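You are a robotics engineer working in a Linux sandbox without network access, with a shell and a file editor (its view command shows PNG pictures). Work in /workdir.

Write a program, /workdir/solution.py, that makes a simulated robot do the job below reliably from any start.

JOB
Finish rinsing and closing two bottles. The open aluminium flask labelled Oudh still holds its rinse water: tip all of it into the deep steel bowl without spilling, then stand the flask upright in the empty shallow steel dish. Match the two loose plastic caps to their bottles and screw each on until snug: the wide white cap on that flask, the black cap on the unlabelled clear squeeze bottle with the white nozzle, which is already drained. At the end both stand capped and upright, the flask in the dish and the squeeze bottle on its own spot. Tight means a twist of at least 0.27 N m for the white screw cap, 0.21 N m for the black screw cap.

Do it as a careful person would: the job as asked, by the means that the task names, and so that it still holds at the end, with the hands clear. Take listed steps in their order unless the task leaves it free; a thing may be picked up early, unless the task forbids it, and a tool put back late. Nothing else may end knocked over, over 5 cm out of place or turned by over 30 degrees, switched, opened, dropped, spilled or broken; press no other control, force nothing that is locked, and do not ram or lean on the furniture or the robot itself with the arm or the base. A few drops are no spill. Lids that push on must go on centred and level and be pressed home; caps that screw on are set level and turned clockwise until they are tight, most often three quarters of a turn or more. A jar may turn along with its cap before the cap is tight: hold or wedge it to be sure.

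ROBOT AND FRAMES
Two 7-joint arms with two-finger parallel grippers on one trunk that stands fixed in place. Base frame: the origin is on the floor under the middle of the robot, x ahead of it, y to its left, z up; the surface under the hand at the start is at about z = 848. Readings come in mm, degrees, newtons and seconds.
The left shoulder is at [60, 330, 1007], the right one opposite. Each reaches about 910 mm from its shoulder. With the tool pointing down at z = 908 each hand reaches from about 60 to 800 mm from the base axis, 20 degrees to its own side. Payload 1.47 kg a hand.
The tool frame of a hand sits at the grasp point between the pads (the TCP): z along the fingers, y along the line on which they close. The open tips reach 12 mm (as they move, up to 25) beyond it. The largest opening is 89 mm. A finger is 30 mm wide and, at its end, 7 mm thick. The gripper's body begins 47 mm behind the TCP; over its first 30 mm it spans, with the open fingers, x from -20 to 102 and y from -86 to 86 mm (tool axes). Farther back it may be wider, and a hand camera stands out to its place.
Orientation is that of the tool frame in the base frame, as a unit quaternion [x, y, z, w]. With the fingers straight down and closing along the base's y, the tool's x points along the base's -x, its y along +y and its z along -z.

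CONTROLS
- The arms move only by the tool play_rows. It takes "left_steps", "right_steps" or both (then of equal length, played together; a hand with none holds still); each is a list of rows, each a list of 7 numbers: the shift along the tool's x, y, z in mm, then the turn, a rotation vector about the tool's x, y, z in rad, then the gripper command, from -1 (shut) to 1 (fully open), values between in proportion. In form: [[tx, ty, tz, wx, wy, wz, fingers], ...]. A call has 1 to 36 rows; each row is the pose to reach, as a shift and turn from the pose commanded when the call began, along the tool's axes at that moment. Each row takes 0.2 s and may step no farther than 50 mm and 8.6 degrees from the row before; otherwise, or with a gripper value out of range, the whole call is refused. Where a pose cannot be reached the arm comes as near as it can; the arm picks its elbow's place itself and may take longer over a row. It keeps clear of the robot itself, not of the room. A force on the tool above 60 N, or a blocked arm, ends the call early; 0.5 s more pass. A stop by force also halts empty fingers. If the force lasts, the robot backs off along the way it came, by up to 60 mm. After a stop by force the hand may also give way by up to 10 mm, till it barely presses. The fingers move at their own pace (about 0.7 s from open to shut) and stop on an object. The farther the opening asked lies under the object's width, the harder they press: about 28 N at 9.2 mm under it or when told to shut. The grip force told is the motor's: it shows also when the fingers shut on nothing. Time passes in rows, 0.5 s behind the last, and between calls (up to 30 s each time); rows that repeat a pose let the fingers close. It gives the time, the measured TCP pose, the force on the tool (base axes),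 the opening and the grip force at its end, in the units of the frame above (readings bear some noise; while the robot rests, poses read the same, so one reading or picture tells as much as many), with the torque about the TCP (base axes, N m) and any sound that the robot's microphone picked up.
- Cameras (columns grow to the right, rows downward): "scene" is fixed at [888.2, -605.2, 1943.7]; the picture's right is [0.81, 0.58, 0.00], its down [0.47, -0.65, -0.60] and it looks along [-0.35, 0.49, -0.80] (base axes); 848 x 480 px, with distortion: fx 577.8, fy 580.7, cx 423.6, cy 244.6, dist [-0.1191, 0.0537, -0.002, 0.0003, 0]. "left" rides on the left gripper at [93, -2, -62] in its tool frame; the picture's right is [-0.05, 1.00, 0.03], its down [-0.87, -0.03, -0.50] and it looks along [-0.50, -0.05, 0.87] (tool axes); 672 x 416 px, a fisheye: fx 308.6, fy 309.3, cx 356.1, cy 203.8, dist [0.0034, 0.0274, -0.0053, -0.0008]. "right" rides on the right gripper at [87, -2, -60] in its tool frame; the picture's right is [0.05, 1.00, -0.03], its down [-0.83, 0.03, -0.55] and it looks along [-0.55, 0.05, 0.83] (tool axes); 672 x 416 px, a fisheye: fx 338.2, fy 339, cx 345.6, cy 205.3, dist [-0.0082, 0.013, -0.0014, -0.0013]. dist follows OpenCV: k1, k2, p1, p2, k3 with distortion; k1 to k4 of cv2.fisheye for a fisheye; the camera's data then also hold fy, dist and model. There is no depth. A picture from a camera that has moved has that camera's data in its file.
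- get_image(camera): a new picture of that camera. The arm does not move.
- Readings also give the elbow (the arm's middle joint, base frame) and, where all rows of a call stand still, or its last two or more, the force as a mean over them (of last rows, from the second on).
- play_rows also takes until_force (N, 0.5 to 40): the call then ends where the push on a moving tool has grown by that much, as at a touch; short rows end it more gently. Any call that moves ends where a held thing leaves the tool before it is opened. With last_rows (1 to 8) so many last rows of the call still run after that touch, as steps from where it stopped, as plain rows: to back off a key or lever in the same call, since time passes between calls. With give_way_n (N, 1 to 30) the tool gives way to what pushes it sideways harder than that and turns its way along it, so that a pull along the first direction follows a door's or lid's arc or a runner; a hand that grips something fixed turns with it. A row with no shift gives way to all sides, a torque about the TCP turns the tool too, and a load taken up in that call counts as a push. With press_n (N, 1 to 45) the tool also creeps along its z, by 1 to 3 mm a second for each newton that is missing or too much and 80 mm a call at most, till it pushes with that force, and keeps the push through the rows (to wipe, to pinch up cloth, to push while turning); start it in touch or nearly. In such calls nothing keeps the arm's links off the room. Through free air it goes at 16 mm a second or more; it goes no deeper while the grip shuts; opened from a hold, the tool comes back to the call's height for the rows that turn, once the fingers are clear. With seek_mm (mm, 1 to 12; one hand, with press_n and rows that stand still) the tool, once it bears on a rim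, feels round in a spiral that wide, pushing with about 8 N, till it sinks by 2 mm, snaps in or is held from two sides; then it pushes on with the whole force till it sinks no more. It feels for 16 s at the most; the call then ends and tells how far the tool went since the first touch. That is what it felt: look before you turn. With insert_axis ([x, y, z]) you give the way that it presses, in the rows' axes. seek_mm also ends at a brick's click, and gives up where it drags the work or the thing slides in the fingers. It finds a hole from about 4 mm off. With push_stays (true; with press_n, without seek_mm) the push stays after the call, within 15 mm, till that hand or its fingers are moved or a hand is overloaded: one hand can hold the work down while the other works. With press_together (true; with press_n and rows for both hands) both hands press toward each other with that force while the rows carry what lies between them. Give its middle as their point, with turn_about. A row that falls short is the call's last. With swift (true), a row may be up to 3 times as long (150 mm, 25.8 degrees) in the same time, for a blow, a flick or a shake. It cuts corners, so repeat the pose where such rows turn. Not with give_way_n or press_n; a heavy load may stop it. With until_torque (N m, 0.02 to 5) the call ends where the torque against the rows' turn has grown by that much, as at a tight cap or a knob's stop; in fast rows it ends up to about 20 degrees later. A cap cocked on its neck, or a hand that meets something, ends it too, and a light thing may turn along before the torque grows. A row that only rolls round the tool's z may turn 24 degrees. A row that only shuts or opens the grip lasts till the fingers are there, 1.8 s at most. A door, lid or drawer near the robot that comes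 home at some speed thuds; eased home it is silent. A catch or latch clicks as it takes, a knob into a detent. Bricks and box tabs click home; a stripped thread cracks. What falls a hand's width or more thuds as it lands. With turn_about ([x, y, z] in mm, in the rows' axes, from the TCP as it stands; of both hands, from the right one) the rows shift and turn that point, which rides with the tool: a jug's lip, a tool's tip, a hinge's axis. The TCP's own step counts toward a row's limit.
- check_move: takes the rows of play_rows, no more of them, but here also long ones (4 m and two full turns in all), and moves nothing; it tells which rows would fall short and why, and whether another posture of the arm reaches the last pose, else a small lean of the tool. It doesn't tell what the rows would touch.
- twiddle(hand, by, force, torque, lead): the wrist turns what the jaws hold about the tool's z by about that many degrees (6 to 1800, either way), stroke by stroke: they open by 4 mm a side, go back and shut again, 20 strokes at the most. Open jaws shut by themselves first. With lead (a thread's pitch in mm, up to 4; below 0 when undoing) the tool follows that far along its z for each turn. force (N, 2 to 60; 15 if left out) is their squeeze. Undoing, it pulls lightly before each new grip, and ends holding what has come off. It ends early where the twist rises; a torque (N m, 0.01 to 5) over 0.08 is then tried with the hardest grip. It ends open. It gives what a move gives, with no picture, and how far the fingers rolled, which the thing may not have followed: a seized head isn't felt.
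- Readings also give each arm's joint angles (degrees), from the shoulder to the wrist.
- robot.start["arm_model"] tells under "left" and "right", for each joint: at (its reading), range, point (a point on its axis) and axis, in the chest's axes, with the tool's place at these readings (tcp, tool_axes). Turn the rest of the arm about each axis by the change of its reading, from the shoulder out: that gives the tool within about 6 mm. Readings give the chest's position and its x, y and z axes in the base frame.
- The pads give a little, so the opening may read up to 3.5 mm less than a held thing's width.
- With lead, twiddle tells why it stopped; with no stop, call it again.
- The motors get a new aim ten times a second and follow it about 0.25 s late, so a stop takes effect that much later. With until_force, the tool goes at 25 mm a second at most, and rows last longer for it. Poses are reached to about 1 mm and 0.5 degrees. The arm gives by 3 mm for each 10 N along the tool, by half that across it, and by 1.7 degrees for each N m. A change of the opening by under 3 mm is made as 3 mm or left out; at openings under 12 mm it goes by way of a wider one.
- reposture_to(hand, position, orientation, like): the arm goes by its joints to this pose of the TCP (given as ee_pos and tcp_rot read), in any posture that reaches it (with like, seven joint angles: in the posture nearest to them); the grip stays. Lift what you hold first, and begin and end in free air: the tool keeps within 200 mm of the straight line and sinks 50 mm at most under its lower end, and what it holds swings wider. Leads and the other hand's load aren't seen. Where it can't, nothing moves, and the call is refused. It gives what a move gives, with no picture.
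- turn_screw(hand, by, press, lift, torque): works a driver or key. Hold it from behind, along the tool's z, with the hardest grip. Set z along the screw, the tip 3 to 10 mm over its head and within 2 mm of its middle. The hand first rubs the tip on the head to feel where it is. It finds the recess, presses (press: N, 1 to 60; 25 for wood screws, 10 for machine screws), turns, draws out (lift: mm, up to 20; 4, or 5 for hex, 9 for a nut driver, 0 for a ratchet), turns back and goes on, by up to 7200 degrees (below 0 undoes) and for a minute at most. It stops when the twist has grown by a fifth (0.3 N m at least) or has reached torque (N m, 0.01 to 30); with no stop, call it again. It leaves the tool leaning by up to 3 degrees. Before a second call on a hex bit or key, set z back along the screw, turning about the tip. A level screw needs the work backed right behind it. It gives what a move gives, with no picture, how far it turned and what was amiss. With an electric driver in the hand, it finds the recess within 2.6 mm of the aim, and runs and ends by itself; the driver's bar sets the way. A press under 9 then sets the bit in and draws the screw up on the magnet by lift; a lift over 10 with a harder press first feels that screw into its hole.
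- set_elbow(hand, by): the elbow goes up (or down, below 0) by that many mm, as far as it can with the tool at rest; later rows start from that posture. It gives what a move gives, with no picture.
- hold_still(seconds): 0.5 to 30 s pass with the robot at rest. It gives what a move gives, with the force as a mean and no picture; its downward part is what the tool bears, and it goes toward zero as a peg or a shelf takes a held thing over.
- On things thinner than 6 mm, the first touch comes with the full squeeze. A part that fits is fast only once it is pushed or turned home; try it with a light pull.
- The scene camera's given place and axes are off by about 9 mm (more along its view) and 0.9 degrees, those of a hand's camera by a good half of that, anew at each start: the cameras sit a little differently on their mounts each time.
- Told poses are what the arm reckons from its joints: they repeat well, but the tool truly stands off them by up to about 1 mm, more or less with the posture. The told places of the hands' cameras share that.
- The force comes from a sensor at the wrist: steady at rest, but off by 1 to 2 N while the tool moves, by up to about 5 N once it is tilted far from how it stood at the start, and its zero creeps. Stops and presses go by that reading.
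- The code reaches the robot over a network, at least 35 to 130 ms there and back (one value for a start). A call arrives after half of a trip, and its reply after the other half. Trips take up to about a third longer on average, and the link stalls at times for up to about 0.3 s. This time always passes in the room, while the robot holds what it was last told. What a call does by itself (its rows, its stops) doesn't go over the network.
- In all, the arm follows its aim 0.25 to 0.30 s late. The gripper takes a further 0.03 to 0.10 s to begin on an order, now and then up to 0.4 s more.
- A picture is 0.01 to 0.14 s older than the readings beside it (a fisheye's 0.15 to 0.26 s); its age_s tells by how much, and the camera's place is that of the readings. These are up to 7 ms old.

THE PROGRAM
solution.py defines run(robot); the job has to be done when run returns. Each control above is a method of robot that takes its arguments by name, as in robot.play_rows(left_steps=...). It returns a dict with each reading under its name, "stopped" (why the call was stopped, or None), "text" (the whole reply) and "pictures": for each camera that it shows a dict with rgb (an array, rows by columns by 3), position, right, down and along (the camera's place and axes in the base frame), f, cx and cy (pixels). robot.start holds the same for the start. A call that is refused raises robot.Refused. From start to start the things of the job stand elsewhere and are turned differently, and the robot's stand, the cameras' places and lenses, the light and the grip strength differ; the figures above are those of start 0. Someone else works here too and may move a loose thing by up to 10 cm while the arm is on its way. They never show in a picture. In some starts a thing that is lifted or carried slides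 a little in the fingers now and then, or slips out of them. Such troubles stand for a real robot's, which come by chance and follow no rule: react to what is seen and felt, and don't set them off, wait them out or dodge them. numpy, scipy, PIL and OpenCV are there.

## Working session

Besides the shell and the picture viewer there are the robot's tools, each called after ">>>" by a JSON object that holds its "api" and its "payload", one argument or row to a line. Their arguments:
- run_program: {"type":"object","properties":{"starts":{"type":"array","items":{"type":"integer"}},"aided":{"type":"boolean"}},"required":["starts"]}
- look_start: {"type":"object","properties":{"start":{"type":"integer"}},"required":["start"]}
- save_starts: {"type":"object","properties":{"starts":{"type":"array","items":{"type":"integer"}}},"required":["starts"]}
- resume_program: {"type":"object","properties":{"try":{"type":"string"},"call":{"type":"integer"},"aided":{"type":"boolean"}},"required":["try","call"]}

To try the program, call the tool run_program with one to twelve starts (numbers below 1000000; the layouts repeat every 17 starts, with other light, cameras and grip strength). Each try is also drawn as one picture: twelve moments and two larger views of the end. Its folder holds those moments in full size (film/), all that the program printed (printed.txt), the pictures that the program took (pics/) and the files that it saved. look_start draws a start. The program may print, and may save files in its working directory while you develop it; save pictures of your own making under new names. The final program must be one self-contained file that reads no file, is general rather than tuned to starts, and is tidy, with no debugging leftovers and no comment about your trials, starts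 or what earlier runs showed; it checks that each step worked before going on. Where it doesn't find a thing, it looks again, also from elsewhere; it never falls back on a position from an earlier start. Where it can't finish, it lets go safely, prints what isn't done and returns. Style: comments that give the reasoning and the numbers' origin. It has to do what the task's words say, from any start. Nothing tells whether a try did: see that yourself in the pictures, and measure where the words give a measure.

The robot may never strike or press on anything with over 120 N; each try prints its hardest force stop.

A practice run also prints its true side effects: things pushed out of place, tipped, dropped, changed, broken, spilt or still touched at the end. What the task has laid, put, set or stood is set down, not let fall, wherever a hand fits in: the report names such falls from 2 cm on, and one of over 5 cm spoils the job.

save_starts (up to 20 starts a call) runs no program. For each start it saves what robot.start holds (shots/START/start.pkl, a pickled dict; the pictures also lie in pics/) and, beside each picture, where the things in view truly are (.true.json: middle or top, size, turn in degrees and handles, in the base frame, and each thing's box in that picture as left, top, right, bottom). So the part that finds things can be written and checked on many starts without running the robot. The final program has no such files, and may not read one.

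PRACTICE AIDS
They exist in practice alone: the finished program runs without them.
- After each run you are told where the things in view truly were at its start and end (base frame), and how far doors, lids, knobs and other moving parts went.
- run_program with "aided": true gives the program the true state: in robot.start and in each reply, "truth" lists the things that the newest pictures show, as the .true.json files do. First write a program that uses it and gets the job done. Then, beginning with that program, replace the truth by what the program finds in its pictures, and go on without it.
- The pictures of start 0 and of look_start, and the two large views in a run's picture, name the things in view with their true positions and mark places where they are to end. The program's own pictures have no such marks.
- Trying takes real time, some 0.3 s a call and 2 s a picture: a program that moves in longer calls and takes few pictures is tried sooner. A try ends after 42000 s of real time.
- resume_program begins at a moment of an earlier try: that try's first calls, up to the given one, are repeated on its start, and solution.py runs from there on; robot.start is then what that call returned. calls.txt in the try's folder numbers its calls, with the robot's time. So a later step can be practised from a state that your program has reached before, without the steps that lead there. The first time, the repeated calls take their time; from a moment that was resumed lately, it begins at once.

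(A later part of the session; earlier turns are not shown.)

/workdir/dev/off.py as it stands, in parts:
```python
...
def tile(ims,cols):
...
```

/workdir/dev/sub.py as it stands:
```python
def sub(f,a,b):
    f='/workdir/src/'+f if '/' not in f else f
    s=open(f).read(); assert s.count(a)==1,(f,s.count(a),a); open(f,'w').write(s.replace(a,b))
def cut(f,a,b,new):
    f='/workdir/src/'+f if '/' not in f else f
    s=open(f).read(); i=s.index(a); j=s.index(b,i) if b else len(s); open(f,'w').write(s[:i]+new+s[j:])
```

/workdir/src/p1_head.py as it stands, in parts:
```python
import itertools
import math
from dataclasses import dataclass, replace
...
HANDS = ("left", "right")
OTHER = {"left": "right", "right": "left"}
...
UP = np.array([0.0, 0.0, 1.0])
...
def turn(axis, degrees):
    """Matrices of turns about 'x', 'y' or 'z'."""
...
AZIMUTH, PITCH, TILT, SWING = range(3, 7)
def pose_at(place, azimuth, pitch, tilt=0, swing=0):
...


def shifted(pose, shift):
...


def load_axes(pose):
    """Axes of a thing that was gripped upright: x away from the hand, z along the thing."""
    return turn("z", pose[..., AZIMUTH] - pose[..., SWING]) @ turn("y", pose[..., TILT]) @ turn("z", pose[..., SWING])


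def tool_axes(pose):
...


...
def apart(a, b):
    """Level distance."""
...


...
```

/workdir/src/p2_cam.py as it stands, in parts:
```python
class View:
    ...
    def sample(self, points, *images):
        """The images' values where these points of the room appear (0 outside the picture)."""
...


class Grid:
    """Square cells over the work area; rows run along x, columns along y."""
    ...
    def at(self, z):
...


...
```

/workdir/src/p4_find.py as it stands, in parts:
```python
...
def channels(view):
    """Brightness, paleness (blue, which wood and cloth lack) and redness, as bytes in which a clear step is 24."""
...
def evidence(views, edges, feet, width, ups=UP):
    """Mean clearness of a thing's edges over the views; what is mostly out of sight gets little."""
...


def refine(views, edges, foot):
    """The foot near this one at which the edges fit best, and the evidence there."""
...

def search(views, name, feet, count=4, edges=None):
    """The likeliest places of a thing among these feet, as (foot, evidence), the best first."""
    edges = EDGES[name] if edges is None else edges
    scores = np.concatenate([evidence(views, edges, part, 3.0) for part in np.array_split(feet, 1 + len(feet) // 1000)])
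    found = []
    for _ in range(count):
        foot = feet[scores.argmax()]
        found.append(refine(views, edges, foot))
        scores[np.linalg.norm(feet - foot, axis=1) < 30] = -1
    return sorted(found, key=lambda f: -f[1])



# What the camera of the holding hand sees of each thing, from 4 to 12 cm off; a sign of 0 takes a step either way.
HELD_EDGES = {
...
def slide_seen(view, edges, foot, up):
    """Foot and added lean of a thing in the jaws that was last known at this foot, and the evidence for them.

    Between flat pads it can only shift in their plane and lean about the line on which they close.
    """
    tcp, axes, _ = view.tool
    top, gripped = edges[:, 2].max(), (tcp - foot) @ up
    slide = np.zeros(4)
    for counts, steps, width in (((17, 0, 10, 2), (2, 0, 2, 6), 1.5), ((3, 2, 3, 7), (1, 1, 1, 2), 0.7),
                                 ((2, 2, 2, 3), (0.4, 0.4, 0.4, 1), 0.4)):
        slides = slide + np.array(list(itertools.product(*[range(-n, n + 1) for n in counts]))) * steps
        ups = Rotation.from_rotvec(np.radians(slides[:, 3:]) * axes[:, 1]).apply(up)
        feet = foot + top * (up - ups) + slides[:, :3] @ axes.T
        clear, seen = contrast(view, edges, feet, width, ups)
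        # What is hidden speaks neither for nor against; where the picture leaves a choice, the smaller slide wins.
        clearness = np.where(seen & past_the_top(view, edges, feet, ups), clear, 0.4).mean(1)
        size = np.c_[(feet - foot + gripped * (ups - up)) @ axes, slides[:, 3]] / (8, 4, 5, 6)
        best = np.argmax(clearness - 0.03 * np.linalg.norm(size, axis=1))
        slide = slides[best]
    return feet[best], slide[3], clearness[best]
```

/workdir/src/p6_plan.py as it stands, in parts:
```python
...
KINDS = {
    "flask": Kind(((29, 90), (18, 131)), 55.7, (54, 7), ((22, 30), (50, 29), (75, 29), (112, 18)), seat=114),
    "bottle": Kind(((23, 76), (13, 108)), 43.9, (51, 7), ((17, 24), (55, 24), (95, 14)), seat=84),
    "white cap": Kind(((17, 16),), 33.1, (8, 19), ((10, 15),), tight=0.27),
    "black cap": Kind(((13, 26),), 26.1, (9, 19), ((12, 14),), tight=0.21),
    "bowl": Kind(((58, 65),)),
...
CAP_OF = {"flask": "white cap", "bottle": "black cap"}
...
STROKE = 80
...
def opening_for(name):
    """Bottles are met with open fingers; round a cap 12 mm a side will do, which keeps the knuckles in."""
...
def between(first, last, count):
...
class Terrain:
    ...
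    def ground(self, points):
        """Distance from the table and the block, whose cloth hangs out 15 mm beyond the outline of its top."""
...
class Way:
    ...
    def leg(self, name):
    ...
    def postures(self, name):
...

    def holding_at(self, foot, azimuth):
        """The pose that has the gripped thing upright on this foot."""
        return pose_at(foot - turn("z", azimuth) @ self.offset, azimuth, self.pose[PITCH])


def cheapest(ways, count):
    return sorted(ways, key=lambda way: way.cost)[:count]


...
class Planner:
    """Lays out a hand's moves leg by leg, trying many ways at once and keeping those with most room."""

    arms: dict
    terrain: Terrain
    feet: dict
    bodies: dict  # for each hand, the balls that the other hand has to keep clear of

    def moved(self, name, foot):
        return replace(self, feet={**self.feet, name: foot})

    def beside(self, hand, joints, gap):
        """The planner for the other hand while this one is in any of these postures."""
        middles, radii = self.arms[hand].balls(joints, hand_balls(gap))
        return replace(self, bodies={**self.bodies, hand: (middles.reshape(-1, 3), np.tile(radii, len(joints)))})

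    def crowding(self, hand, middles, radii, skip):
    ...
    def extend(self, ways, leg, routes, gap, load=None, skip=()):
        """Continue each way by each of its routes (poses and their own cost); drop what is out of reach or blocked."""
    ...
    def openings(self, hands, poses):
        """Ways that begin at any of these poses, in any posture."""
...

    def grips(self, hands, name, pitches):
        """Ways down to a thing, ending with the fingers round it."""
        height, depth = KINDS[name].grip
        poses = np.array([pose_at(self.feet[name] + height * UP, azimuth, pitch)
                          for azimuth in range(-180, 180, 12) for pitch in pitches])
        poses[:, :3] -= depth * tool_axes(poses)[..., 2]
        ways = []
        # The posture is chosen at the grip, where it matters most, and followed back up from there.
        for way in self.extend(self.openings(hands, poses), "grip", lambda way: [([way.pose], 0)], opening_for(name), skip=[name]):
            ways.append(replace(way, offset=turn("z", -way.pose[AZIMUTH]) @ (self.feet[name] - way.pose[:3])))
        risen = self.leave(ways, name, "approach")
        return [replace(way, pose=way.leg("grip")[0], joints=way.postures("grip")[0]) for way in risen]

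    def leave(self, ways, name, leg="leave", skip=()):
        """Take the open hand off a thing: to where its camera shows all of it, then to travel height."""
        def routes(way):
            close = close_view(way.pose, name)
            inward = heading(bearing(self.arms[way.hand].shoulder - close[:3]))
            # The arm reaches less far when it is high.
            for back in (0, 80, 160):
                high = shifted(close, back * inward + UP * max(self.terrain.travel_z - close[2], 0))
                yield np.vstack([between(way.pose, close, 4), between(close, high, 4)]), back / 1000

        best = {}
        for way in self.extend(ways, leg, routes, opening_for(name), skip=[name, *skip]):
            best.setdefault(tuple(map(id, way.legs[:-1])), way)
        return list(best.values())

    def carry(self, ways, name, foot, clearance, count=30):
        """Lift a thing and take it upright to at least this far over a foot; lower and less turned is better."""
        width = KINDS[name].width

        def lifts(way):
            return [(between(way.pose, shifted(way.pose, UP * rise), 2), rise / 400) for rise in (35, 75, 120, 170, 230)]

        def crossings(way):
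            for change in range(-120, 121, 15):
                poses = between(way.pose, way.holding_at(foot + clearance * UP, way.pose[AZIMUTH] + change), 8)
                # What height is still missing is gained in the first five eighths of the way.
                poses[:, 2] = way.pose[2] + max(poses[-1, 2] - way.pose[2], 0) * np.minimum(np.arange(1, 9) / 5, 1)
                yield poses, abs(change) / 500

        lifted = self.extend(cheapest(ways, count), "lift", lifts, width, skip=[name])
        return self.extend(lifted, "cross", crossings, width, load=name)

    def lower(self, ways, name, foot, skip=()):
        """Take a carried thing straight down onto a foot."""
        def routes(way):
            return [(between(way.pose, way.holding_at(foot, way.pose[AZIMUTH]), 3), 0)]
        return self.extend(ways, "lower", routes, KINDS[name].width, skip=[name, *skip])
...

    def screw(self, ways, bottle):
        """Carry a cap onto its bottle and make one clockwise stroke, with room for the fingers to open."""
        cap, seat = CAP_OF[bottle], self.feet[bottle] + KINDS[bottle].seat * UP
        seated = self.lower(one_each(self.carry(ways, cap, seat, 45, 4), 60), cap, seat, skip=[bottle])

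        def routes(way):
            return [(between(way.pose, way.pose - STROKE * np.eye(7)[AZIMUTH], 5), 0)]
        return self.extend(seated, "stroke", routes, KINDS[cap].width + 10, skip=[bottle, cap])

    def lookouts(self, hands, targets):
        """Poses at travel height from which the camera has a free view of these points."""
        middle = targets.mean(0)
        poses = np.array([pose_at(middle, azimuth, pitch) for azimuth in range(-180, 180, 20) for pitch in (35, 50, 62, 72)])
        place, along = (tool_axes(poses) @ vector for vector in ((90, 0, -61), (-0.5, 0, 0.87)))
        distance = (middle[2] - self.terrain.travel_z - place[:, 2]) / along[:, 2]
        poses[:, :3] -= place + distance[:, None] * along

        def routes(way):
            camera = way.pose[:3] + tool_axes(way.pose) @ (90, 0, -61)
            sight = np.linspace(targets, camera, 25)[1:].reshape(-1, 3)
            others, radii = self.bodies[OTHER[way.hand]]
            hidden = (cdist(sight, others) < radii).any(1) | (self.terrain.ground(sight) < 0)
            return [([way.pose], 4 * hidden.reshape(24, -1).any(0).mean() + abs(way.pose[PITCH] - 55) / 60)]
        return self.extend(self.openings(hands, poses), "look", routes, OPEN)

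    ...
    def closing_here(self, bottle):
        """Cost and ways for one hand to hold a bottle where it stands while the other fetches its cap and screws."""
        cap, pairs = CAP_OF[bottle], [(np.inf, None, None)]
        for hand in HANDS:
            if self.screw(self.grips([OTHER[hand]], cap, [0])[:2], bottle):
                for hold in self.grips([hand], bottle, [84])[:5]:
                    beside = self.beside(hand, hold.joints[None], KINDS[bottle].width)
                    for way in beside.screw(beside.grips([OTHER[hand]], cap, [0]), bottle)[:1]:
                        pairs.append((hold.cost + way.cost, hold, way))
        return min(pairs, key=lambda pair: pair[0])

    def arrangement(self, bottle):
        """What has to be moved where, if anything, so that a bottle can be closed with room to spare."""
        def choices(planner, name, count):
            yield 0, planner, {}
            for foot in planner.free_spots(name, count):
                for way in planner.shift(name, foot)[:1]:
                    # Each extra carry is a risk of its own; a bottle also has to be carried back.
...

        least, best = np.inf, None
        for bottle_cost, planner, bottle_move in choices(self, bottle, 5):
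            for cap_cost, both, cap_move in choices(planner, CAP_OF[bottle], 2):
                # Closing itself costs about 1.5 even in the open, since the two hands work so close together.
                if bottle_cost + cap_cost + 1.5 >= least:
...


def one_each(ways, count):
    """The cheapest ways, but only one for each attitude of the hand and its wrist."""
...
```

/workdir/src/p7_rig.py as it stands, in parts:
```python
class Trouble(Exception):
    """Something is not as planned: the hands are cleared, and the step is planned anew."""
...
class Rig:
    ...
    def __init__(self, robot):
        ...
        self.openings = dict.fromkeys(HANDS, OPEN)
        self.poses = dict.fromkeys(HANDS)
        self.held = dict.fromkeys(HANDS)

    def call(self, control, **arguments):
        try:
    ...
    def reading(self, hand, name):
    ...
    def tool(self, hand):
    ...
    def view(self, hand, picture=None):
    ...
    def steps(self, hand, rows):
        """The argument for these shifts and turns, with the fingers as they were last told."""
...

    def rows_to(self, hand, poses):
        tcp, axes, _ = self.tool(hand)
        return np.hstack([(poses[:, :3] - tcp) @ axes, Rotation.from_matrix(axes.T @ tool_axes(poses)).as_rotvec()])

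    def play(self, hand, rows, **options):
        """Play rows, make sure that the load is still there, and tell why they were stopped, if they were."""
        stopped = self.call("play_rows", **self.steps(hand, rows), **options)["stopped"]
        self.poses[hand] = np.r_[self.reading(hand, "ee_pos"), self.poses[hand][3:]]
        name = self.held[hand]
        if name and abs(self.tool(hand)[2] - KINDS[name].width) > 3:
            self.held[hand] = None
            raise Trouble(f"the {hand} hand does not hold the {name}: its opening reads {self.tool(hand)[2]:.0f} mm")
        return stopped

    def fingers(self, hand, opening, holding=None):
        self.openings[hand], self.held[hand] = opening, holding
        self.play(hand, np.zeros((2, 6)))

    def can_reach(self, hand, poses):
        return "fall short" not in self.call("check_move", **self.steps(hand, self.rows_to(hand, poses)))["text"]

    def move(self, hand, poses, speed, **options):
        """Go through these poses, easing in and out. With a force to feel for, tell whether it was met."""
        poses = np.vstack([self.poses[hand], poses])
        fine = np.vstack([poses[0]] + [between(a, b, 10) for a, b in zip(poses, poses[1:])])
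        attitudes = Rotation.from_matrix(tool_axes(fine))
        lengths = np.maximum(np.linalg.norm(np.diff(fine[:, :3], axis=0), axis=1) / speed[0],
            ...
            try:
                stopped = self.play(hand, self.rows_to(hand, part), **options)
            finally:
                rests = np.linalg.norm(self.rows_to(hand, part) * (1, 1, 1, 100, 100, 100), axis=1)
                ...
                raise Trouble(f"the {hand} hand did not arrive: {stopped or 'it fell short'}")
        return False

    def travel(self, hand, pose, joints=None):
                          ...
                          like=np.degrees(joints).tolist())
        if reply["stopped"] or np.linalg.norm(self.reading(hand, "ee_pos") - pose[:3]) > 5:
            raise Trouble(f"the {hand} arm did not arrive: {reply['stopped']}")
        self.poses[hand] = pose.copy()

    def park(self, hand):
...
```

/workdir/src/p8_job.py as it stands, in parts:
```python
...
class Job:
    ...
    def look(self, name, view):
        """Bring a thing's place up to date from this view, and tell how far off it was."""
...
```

```bash
cd /workdir && grep -n "bowl\|-> look" runs/017_start4/log.txt | cut -c1-170 | head -20; for r in runs/01[5-7]*; do [ -f $r/log.txt ] && grep -h -B1 -- "-> look" $r/log.txt | grep "refine \['\(bowl\|dish\)" | awk -v r=$r '{printf "%s %s ", $2, $NF} END{print r}'; done
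```

```text
8:        TRUE steel wash bowl [649.0, -117.0, 743.0] foot [711.0, 776.0] yaw 65.0 tilt 0
68:        refine ['bowl'] [ 648.  -116.   711.3] -> [ 649.3 -117.5  711.3] 0.61
72:post_lookout Way(right 5.9 grip [722, 18, 769, -36, 58, 0, 0] q[41, 70, 0, 55, -68, 63, 116] | approach [666, 60, 1090, -36, 58, 0, 0] q[47, 47, 4, 47, -61, 85, 91] | 
82:  -> look [0.1 0.4 0. ]
89:look bowl view20
90:        refine ['bowl'] [ 649.3 -117.5  711.3] -> [ 646.3 -120.1  711.3] 0.54
91:  -> look [-3.  -2.5  0. ]
103:look bowl view23
104:        refine ['bowl'] [ 646.3 -120.1  711.3] -> [ 651.5 -117.   711.3] 0.41
105:        refine ['bowl'] [ 652.3 -117.1  711.3] -> [ 651.9 -117.1  711.3] 0.41
106:        refine ['bowl'] [ 622.3 -111.1  711.3] -> [ 628.9 -113.5  711.3] 0.27
107:        refine ['bowl'] [ 682.3 -111.1  711.3] -> [ 675.6 -115.6  711.3] 0.18
108:        refine ['bowl'] [ 619.3 -201.1  711.3] -> [ 620.1 -200.   711.3] 0.12
109:  -> look [5.6 3.  0. ]
121:look bowl view26
122:        refine ['bowl'] [ 651.9 -117.1  711.3] -> [ 652.1 -118.3  711.3] 0.45
123:  -> look [ 0.2 -1.3  0. ]
149:  -> look [-0.6 -0.2  0. ]
162:  -> look [-2.2 -0.7  0. ]
177:  -> look [0.7 0.3 0. ]
['bowl'] 0.74 ['bowl'] 0.50 ['dish'] 0.69 runs/015_start1
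['bowl'] 0.78 ['bowl'] 0.61 ['dish'] 0.71 runs/015_start3
['bowl'] 0.67 ['bowl'] 0.51 runs/016_start0
['bowl'] 0.70 ['bowl'] 0.56 ['dish'] 0.79 runs/016_start2
['bowl'] 0.72 ['bowl'] 0.17 ['dish'] 0.73 runs/016_start4
['bowl'] 0.63 ['bowl'] 0.12 ['dish'] 0.57 runs/016_start5
['bowl'] 0.51 ['bowl'] 0.12 ['dish'] 0.70 runs/016_start6
['bowl'] 0.70 ['bowl'] 0.41 ['dish'] 0.66 runs/016_start7
['bowl'] 0.72 ['bowl'] 0.47 ['dish'] 0.63 runs/016_start8
['bowl'] 0.69 ['bowl'] 0.43 ['dish'] 0.64 runs/016_start9
['bowl'] 0.69 ['bowl'] 0.47 ['dish'] 0.63 runs/017_start0
['bowl'] 0.75 ['bowl'] 0.69 ['dish'] 0.68 runs/017_start10
runs/017_start11
['bowl'] 0.67 ['bowl'] 0.53 ['dish'] 0.60 runs/017_start12
['bowl'] 0.79 ['bowl'] 0.50 ['dish'] 0.71 runs/017_start13
['bowl'] 0.71 ['bowl'] 0.22 ['dish'] 0.67 runs/017_start14
runs/017_start15
runs/017_start16
['bowl'] 0.54 ['bowl'] 0.12 ['bowl'] 0.45 ['dish'] 0.70 runs/017_start4
['bowl'] 0.53 ['bowl'] 0.14 ['dish'] 0.69 runs/017_start6
```

View /workdir/runs/017_start14/film.png

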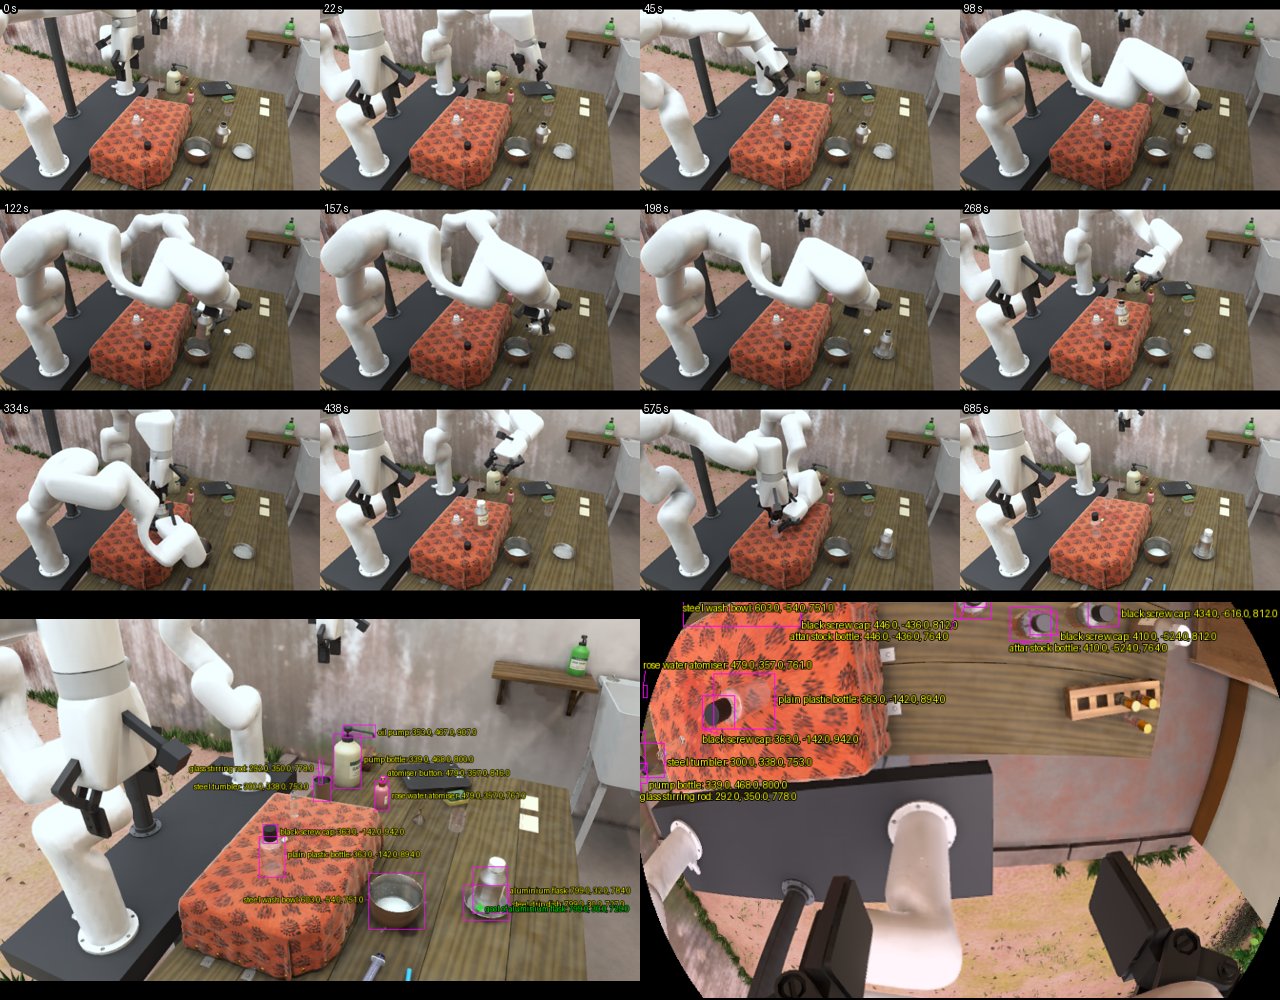

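```bash
cd /workdir && cp -r src dev/src_ctx4 && cat > /tmp/e.py <<'EOF'
exec(open('/workdir/dev/sub.py').read())
# ---- p4
sub('p4_find.py','''        ups = Rotation.from_rotvec(np.radians(slides[:, 3:])''','''        slides = slides[np.abs(slides[:, 3]) < 16]
        ups = Rotation.from_rotvec(np.radians(slides[:, 3:])''')
cut('p4_find.py','def search(','# What the camera of the holding','''def search(views, edges, feet):
    """The likeliest places of a thing among these feet, as (foot, evidence), the best first."""
    scores = np.concatenate([evidence(views, edges, part, 3.0) for part in np.array_split(feet, 1 + len(feet) // 1000)])
    found = []
    for _ in range(4):
        foot = feet[scores.argmax()]
        found.append(refine(views, edges, foot))
        scores[np.linalg.norm(feet - foot, axis=1) < 30] = -1
    return sorted(found, key=lambda f: -f[1])


def speckle(views, foot):
    """How uneven a dish's floor looks from above: under 0.1 when it is empty, over 0.2 with small parts on it."""
    floor = foot + Grid(3, (-21, -21), (22, 22)).at(4)
    looks = [view.sample(floor, channels(view))[0] / 24 for view in views if (view.place - foot)[2] > 0.6 * apart(view.place, foot)]
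    return np.median([look[..., :3].std((0, 1)).mean() for look in looks if look[..., 3].min() > 0.99] or [1])


''')
# ---- p6
cut('p6_plan.py','    def holding_at(','def cheapest(','''    def foot(self):
        return self.pose[:3] + load_axes(self.pose) @ self.offset

    def holding_at(self, foot, change=0):
        """The pose that has the gripped thing on this foot, the hand turned by that change of azimuth."""
        pose = turned(self.pose, change)
        return np.r_[foot - load_axes(pose) @ self.offset, pose[3:]]


''')
sub('p1_head.py','def load_axes(','''def turned(pose, change):
    return pose + change * np.eye(7)[AZIMUTH]


def load_axes(''')
sub('p1_head.py','import itertools\n','import contextlib\nimport itertools\n')
sub('p6_plan.py','''    bodies: dict  # for each hand, the balls that the other hand has to keep clear of
''','''    bodies: dict  # for each hand, the balls that the other hand has to keep clear of
    bottle_turn: float = 0  # how far the squeeze bottle is turned from how it stood
''')
cut('p6_plan.py','    def grips(','    def leave(','''    def grips(self, hands, name, pitches):
        """Ways down to a thing, ending with the fingers round it."""
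        height, depth = KINDS[name].grip
        poses = np.array([pose_at(self.feet[name] + height * UP, azimuth, pitch)
                          for azimuth in range(-180, 180, 12) for pitch in pitches])
        poses[:, :3] -= depth * tool_axes(poses)[..., 2]
        # The posture is chosen at the grip, where it matters most, and followed back up from there.
        ways = self.extend(self.openings(hands, poses), "grip", lambda way: [([way.pose], 0)], opening_for(name),
                           skip=self.stack(name))
        ways = [replace(way, offset=turn("z", -way.pose[AZIMUTH]) @ (self.feet[name] - way.pose[:3])) for way in ways]
        return [replace(way, pose=way.leg("grip")[0], joints=way.postures("grip")[0]) for way in self.leave(ways, name, "approach")]

    def stack(self, name):
        """A bottle, or a cap with whatever it sits on or in."""
        return [name] if name in CAP_OF else [other for other, foot in self.feet.items()
                                              if apart(foot, self.feet[name]) < KINDS[other].tiers[0][0]]

''')
sub('p6_plan.py','def leave(self, ways, name, leg="leave", skip=()):','def leave(self, ways, name, leg="leave"):')
sub('p6_plan.py','opening_for(name), skip=[name, *skip]):\n            best','opening_for(name), skip=self.stack(name)):\n            best')
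cut('p6_plan.py','        def lifts(way):','        lifted = ','''        def lifts(way):
            aloft = min(self.terrain.ground(way.foot()), 35)
            # A thing that has tilted in the fingers is set upright again, as far as the hand has room for that.
            for rise, tilt in itertools.product((35, 75, 120, 170, 230), {0, way.pose[TILT] / 2, way.pose[TILT]}):
                top = shifted(way.pose, (rise - aloft) * UP)
                top[TILT] = tilt
                yield between(way.pose, top, 2), rise / 400 + abs(tilt) / 5

        def crossings(way):
            for change in range(-120, 121, 15):
                poses = between(way.pose, way.holding_at(foot + clearance * UP, change), 8)
                # What height is still missing is gained in the first five eighths of the way.
                poses[:, 2] = way.pose[2] + max(poses[-1, 2] - way.pose[2], 0) * np.minimum(np.arange(1, 9) / 5, 1)
                yield poses, ((change + self.bottle_turn) / 18) ** 2 if name == "bottle" else abs(change) / 500

''')
sub('p6_plan.py','way.holding_at(foot, way.pose[AZIMUTH]), 3)','way.holding_at(foot), 3)')
cut('p6_plan.py','    def screw(','    def lookouts(','''    def screw(self, ways, bottle):
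        """Carry a cap onto its bottle, unless it sits there, and make one clockwise stroke with room to open."""
        cap, seat = CAP_OF[bottle], self.feet[bottle] + KINDS[bottle].seat * UP
        if bottle not in self.stack(cap):
            ways = self.lower(one_each(self.carry(ways, cap, seat, 45, 4), 60), cap, seat, skip=[bottle])
        return self.extend(ways, "stroke", lambda way: [(between(way.pose, turned(way.pose, -STROKE), 5), 0)],
                           KINDS[cap].width + 10, skip=[bottle, cap])

''')
sub('p6_plan.py','''            if self.screw(self.grips([OTHER[hand]], cap, [0])[:2], bottle):''','''            if self.screw(self.grips([OTHER[hand]], cap, [0]), bottle):''')
sub('p6_plan.py','''        return replace(self, feet={**self.feet, name: foot})''','''        riders = [name] + [cap for cap in CAP_OF.values() if cap != name and name in self.stack(cap)]
        return replace(self, feet={**self.feet, **{rider: self.feet[rider] + foot - self.feet[name] for rider in riders}})''')
sub('p6_plan.py','choices(planner, CAP_OF[bottle], 2):','choices(planner, cap, 0 if bottle in self.stack(cap) else 2):')
sub('p6_plan.py','        least, best = np.inf, None\n','        cap, least, best = CAP_OF[bottle], np.inf, None\n')
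# ---- p7
sub('p7_rig.py','''        self.poses = dict.fromkeys(HANDS)
''','''        self.poses = dict.fromkeys(HANDS)
        # Rows count from the TCP and axes last commanded, which a contact may leave some millimetres off the readings.
        self.aims = {hand: self.tool(hand)[:2] for hand in HANDS}
''')
cut('p7_rig.py','    def rows_to(','    def fingers(','''    def rows_to(self, hand, poses):
        tcp, axes = self.aims[hand]
        return np.hstack([(poses[:, :3] - tcp) @ axes, Rotation.from_matrix(axes.T @ tool_axes(poses)).as_rotvec()])

    def rests(self, hand, poses):
        """How far the hand is from each of these poses; a hundredth of a radian counts as a millimetre."""
        tcp, axes, _ = self.tool(hand)
        return np.hypot(np.linalg.norm(poses[:, :3] - tcp, axis=1), 100 * Rotation.from_matrix(axes.T @ tool_axes(poses)).magnitude())

    def play(self, hand, poses, **options):
        """Play one row for each pose, make sure that the load is still there, and tell why they were stopped, if they were."""
        stopped = self.call("play_rows", **self.steps(hand, self.rows_to(hand, poses)), **options)["stopped"]
        tcp, axes, gap = self.tool(hand)
        rests = self.rests(hand, poses)
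        if stopped or rests[-1] > 8 or "seek_mm" in options:
            self.poses[hand], self.aims[hand] = np.r_[tcp, poses[rests.argmin(), 3:]], (tcp, axes)
        else:
            pose = np.r_[poses[-1, :2], tcp[2] if "press_n" in options else poses[-1, 2], poses[-1, 3:]]
            self.poses[hand], self.aims[hand] = pose, (pose[:3].copy(), tool_axes(pose))
        name = self.held[hand]
        if name and abs(gap - KINDS[name].width) > 3:
            self.held[hand] = None
            raise Trouble(f"the {hand} hand does not hold the {name}: its opening reads {gap:.0f} mm")
        return stopped

''')
sub('p7_rig.py','self.play(hand, np.zeros((2, 6)))','self.play(hand, np.tile(self.poses[hand], (2, 1)))')
cut('p7_rig.py','            try:\n                stopped = self.play','        return False','''            stopped = self.play(hand, part, **options)
            if stopped and options:
                return True
            if stopped or self.rests(hand, part)[-1] > 7:
                raise Trouble(f"the {hand} hand did not arrive: {stopped or 'it fell short'}")
''')
sub('p7_rig.py','''        if reply["stopped"] or np.linalg.norm(self.reading(hand, "ee_pos") - pose[:3]) > 5:
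            raise Trouble(f"the {hand} arm did not arrive: {reply['stopped']}")
        self.poses[hand] = pose.copy()
''','''        if reply["stopped"] or self.rests(hand, pose[None])[0] > 7:
            self.poses[hand] = None
            raise Trouble(f"the {hand} arm did not arrive: {reply['stopped'] or 'it fell short'}")
        self.poses[hand], self.aims[hand] = pose.copy(), (pose[:3].copy(), tool_axes(pose))
''')
EOF
python /tmp/e.py; cat src/p7_rig.py | sed -n 50,130p
```

```text
        if picture is None:
            # A picture is up to 0.26 s older than the readings, so the arm has to be at rest for that long.
            self.call("hold_still", seconds=0.5)
            picture = self.call("get_image", camera=hand)["pictures"][hand]
        return View(picture, hand, self.tool(hand), self.mounts[hand], self.body(OTHER[hand]))

    def steps(self, hand, rows):
        """The argument for these shifts and turns, with the fingers as they were last told."""
        return {f"{hand}_steps": [[*map(float, row), 2 * self.openings[hand] / OPEN - 1] for row in rows]}

    def rows_to(self, hand, poses):
        tcp, axes = self.aims[hand]
        return np.hstack([(poses[:, :3] - tcp) @ axes, Rotation.from_matrix(axes.T @ tool_axes(poses)).as_rotvec()])

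    def rests(self, hand, poses):
        """How far the hand is from each of these poses; a hundredth of a radian counts as a millimetre."""
        tcp, axes, _ = self.tool(hand)
        return np.hypot(np.linalg.norm(poses[:, :3] - tcp, axis=1), 100 * Rotation.from_matrix(axes.T @ tool_axes(poses)).magnitude())

    def play(self, hand, poses, **options):
        """Play one row for each pose, make sure that the load is still there, and tell why they were stopped, if they were."""
        stopped = self.call("play_rows", **self.steps(hand, self.rows_to(hand, poses)), **options)["stopped"]
        tcp, axes, gap = self.tool(hand)
        rests = self.rests(hand, poses)
        if stopped or rests[-1] > 8 or "seek_mm" in options:
            self.poses[hand], self.aims[hand] = np.r_[tcp, poses[rests.argmin(), 3:]], (tcp, axes)
        else:
            pose = np.r_[poses[-1, :2], tcp[2] if "press_n" in options else poses[-1, 2], poses[-1, 3:]]
            self.poses[hand], self.aims[hand] = pose, (pose[:3].copy(), tool_axes(pose))
        name = self.held[hand]
        if name and abs(gap - KINDS[name].width) > 3:
            self.held[hand] = None
            raise Trouble(f"the {hand} hand does not hold the {name}: its opening reads {gap:.0f} mm")
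        return stopped

    def fingers(self, hand, opening, holding=None):
        self.openings[hand], self.held[hand] = opening, holding
        self.play(hand, np.tile(self.poses[hand], (2, 1)))

    def can_reach(self, hand, poses):
        return "fall short" not in self.call("check_move", **self.steps(hand, self.rows_to(hand, poses)))["text"]

    def move(self, hand, poses, speed, **options):
        """Go through these poses, easing in and out. With a force to feel for, tell whether it was met."""
        poses = np.vstack([self.poses[hand], poses])
        fine = np.vstack([poses[0]] + [between(a, b, 10) for a, b in zip(poses, poses[1:])])
        attitudes = Rotation.from_matrix(tool_axes(fine))
        lengths = np.maximum(np.linalg.norm(np.diff(fine[:, :3], axis=0), axis=1) / speed[0],
                             np.degrees((attitudes[1:] * attitudes[:-1].inv()).magnitude()) / speed[1])
        marks = np.r_[0, np.cumsum(lengths + 1e-6)]
        # A call takes 36 rows, and easing adds two.
        calls = math.ceil(marks[-1] / 34)
        count = math.ceil(marks[-1] / calls) + 2
        progress = np.cumsum(np.minimum.reduce([np.arange(1, count + 1), np.arange(count, 0, -1), np.full(count, 3)]))
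        for number in range(calls):
            at = (number + progress / progress[-1]) * marks[-1] / calls
            part = np.stack([np.interp(at, marks, column) for column in fine.T], 1)
            stopped = self.play(hand, part, **options)
            if stopped and options:
                return True
            if stopped or self.rests(hand, part)[-1] > 7:
                raise Trouble(f"the {hand} hand did not arrive: {stopped or 'it fell short'}")
        return False

    def travel(self, hand, pose, joints=None):
        """Go by the joints from one pose at travel height to another."""
        if joints is None:
            postures = self.arms[hand].postures(pose[None])[0]
            joints = postures[np.argmin(self.arms[hand].strain(postures) + np.abs(postures[:, 4]))]
        orientation = Rotation.from_matrix(tool_axes(pose)).as_quat()
        reply = self.call("reposture_to", hand=hand, position=pose[:3].tolist(), orientation=orientation.tolist(),
                          like=np.degrees(joints).tolist())
        if reply["stopped"] or self.rests(hand, pose[None])[0] > 7:
            self.poses[hand] = None
            raise Trouble(f"the {hand} arm did not arrive: {reply['stopped'] or 'it fell short'}")
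        self.poses[hand], self.aims[hand] = pose.copy(), (pose[:3].copy(), tool_axes(pose))

    def park(self, hand):
        if np.linalg.norm(self.reading(hand, "ee_pos") - PARKED[hand][:3]) > 5:
            self.travel(hand, PARKED[hand])
```

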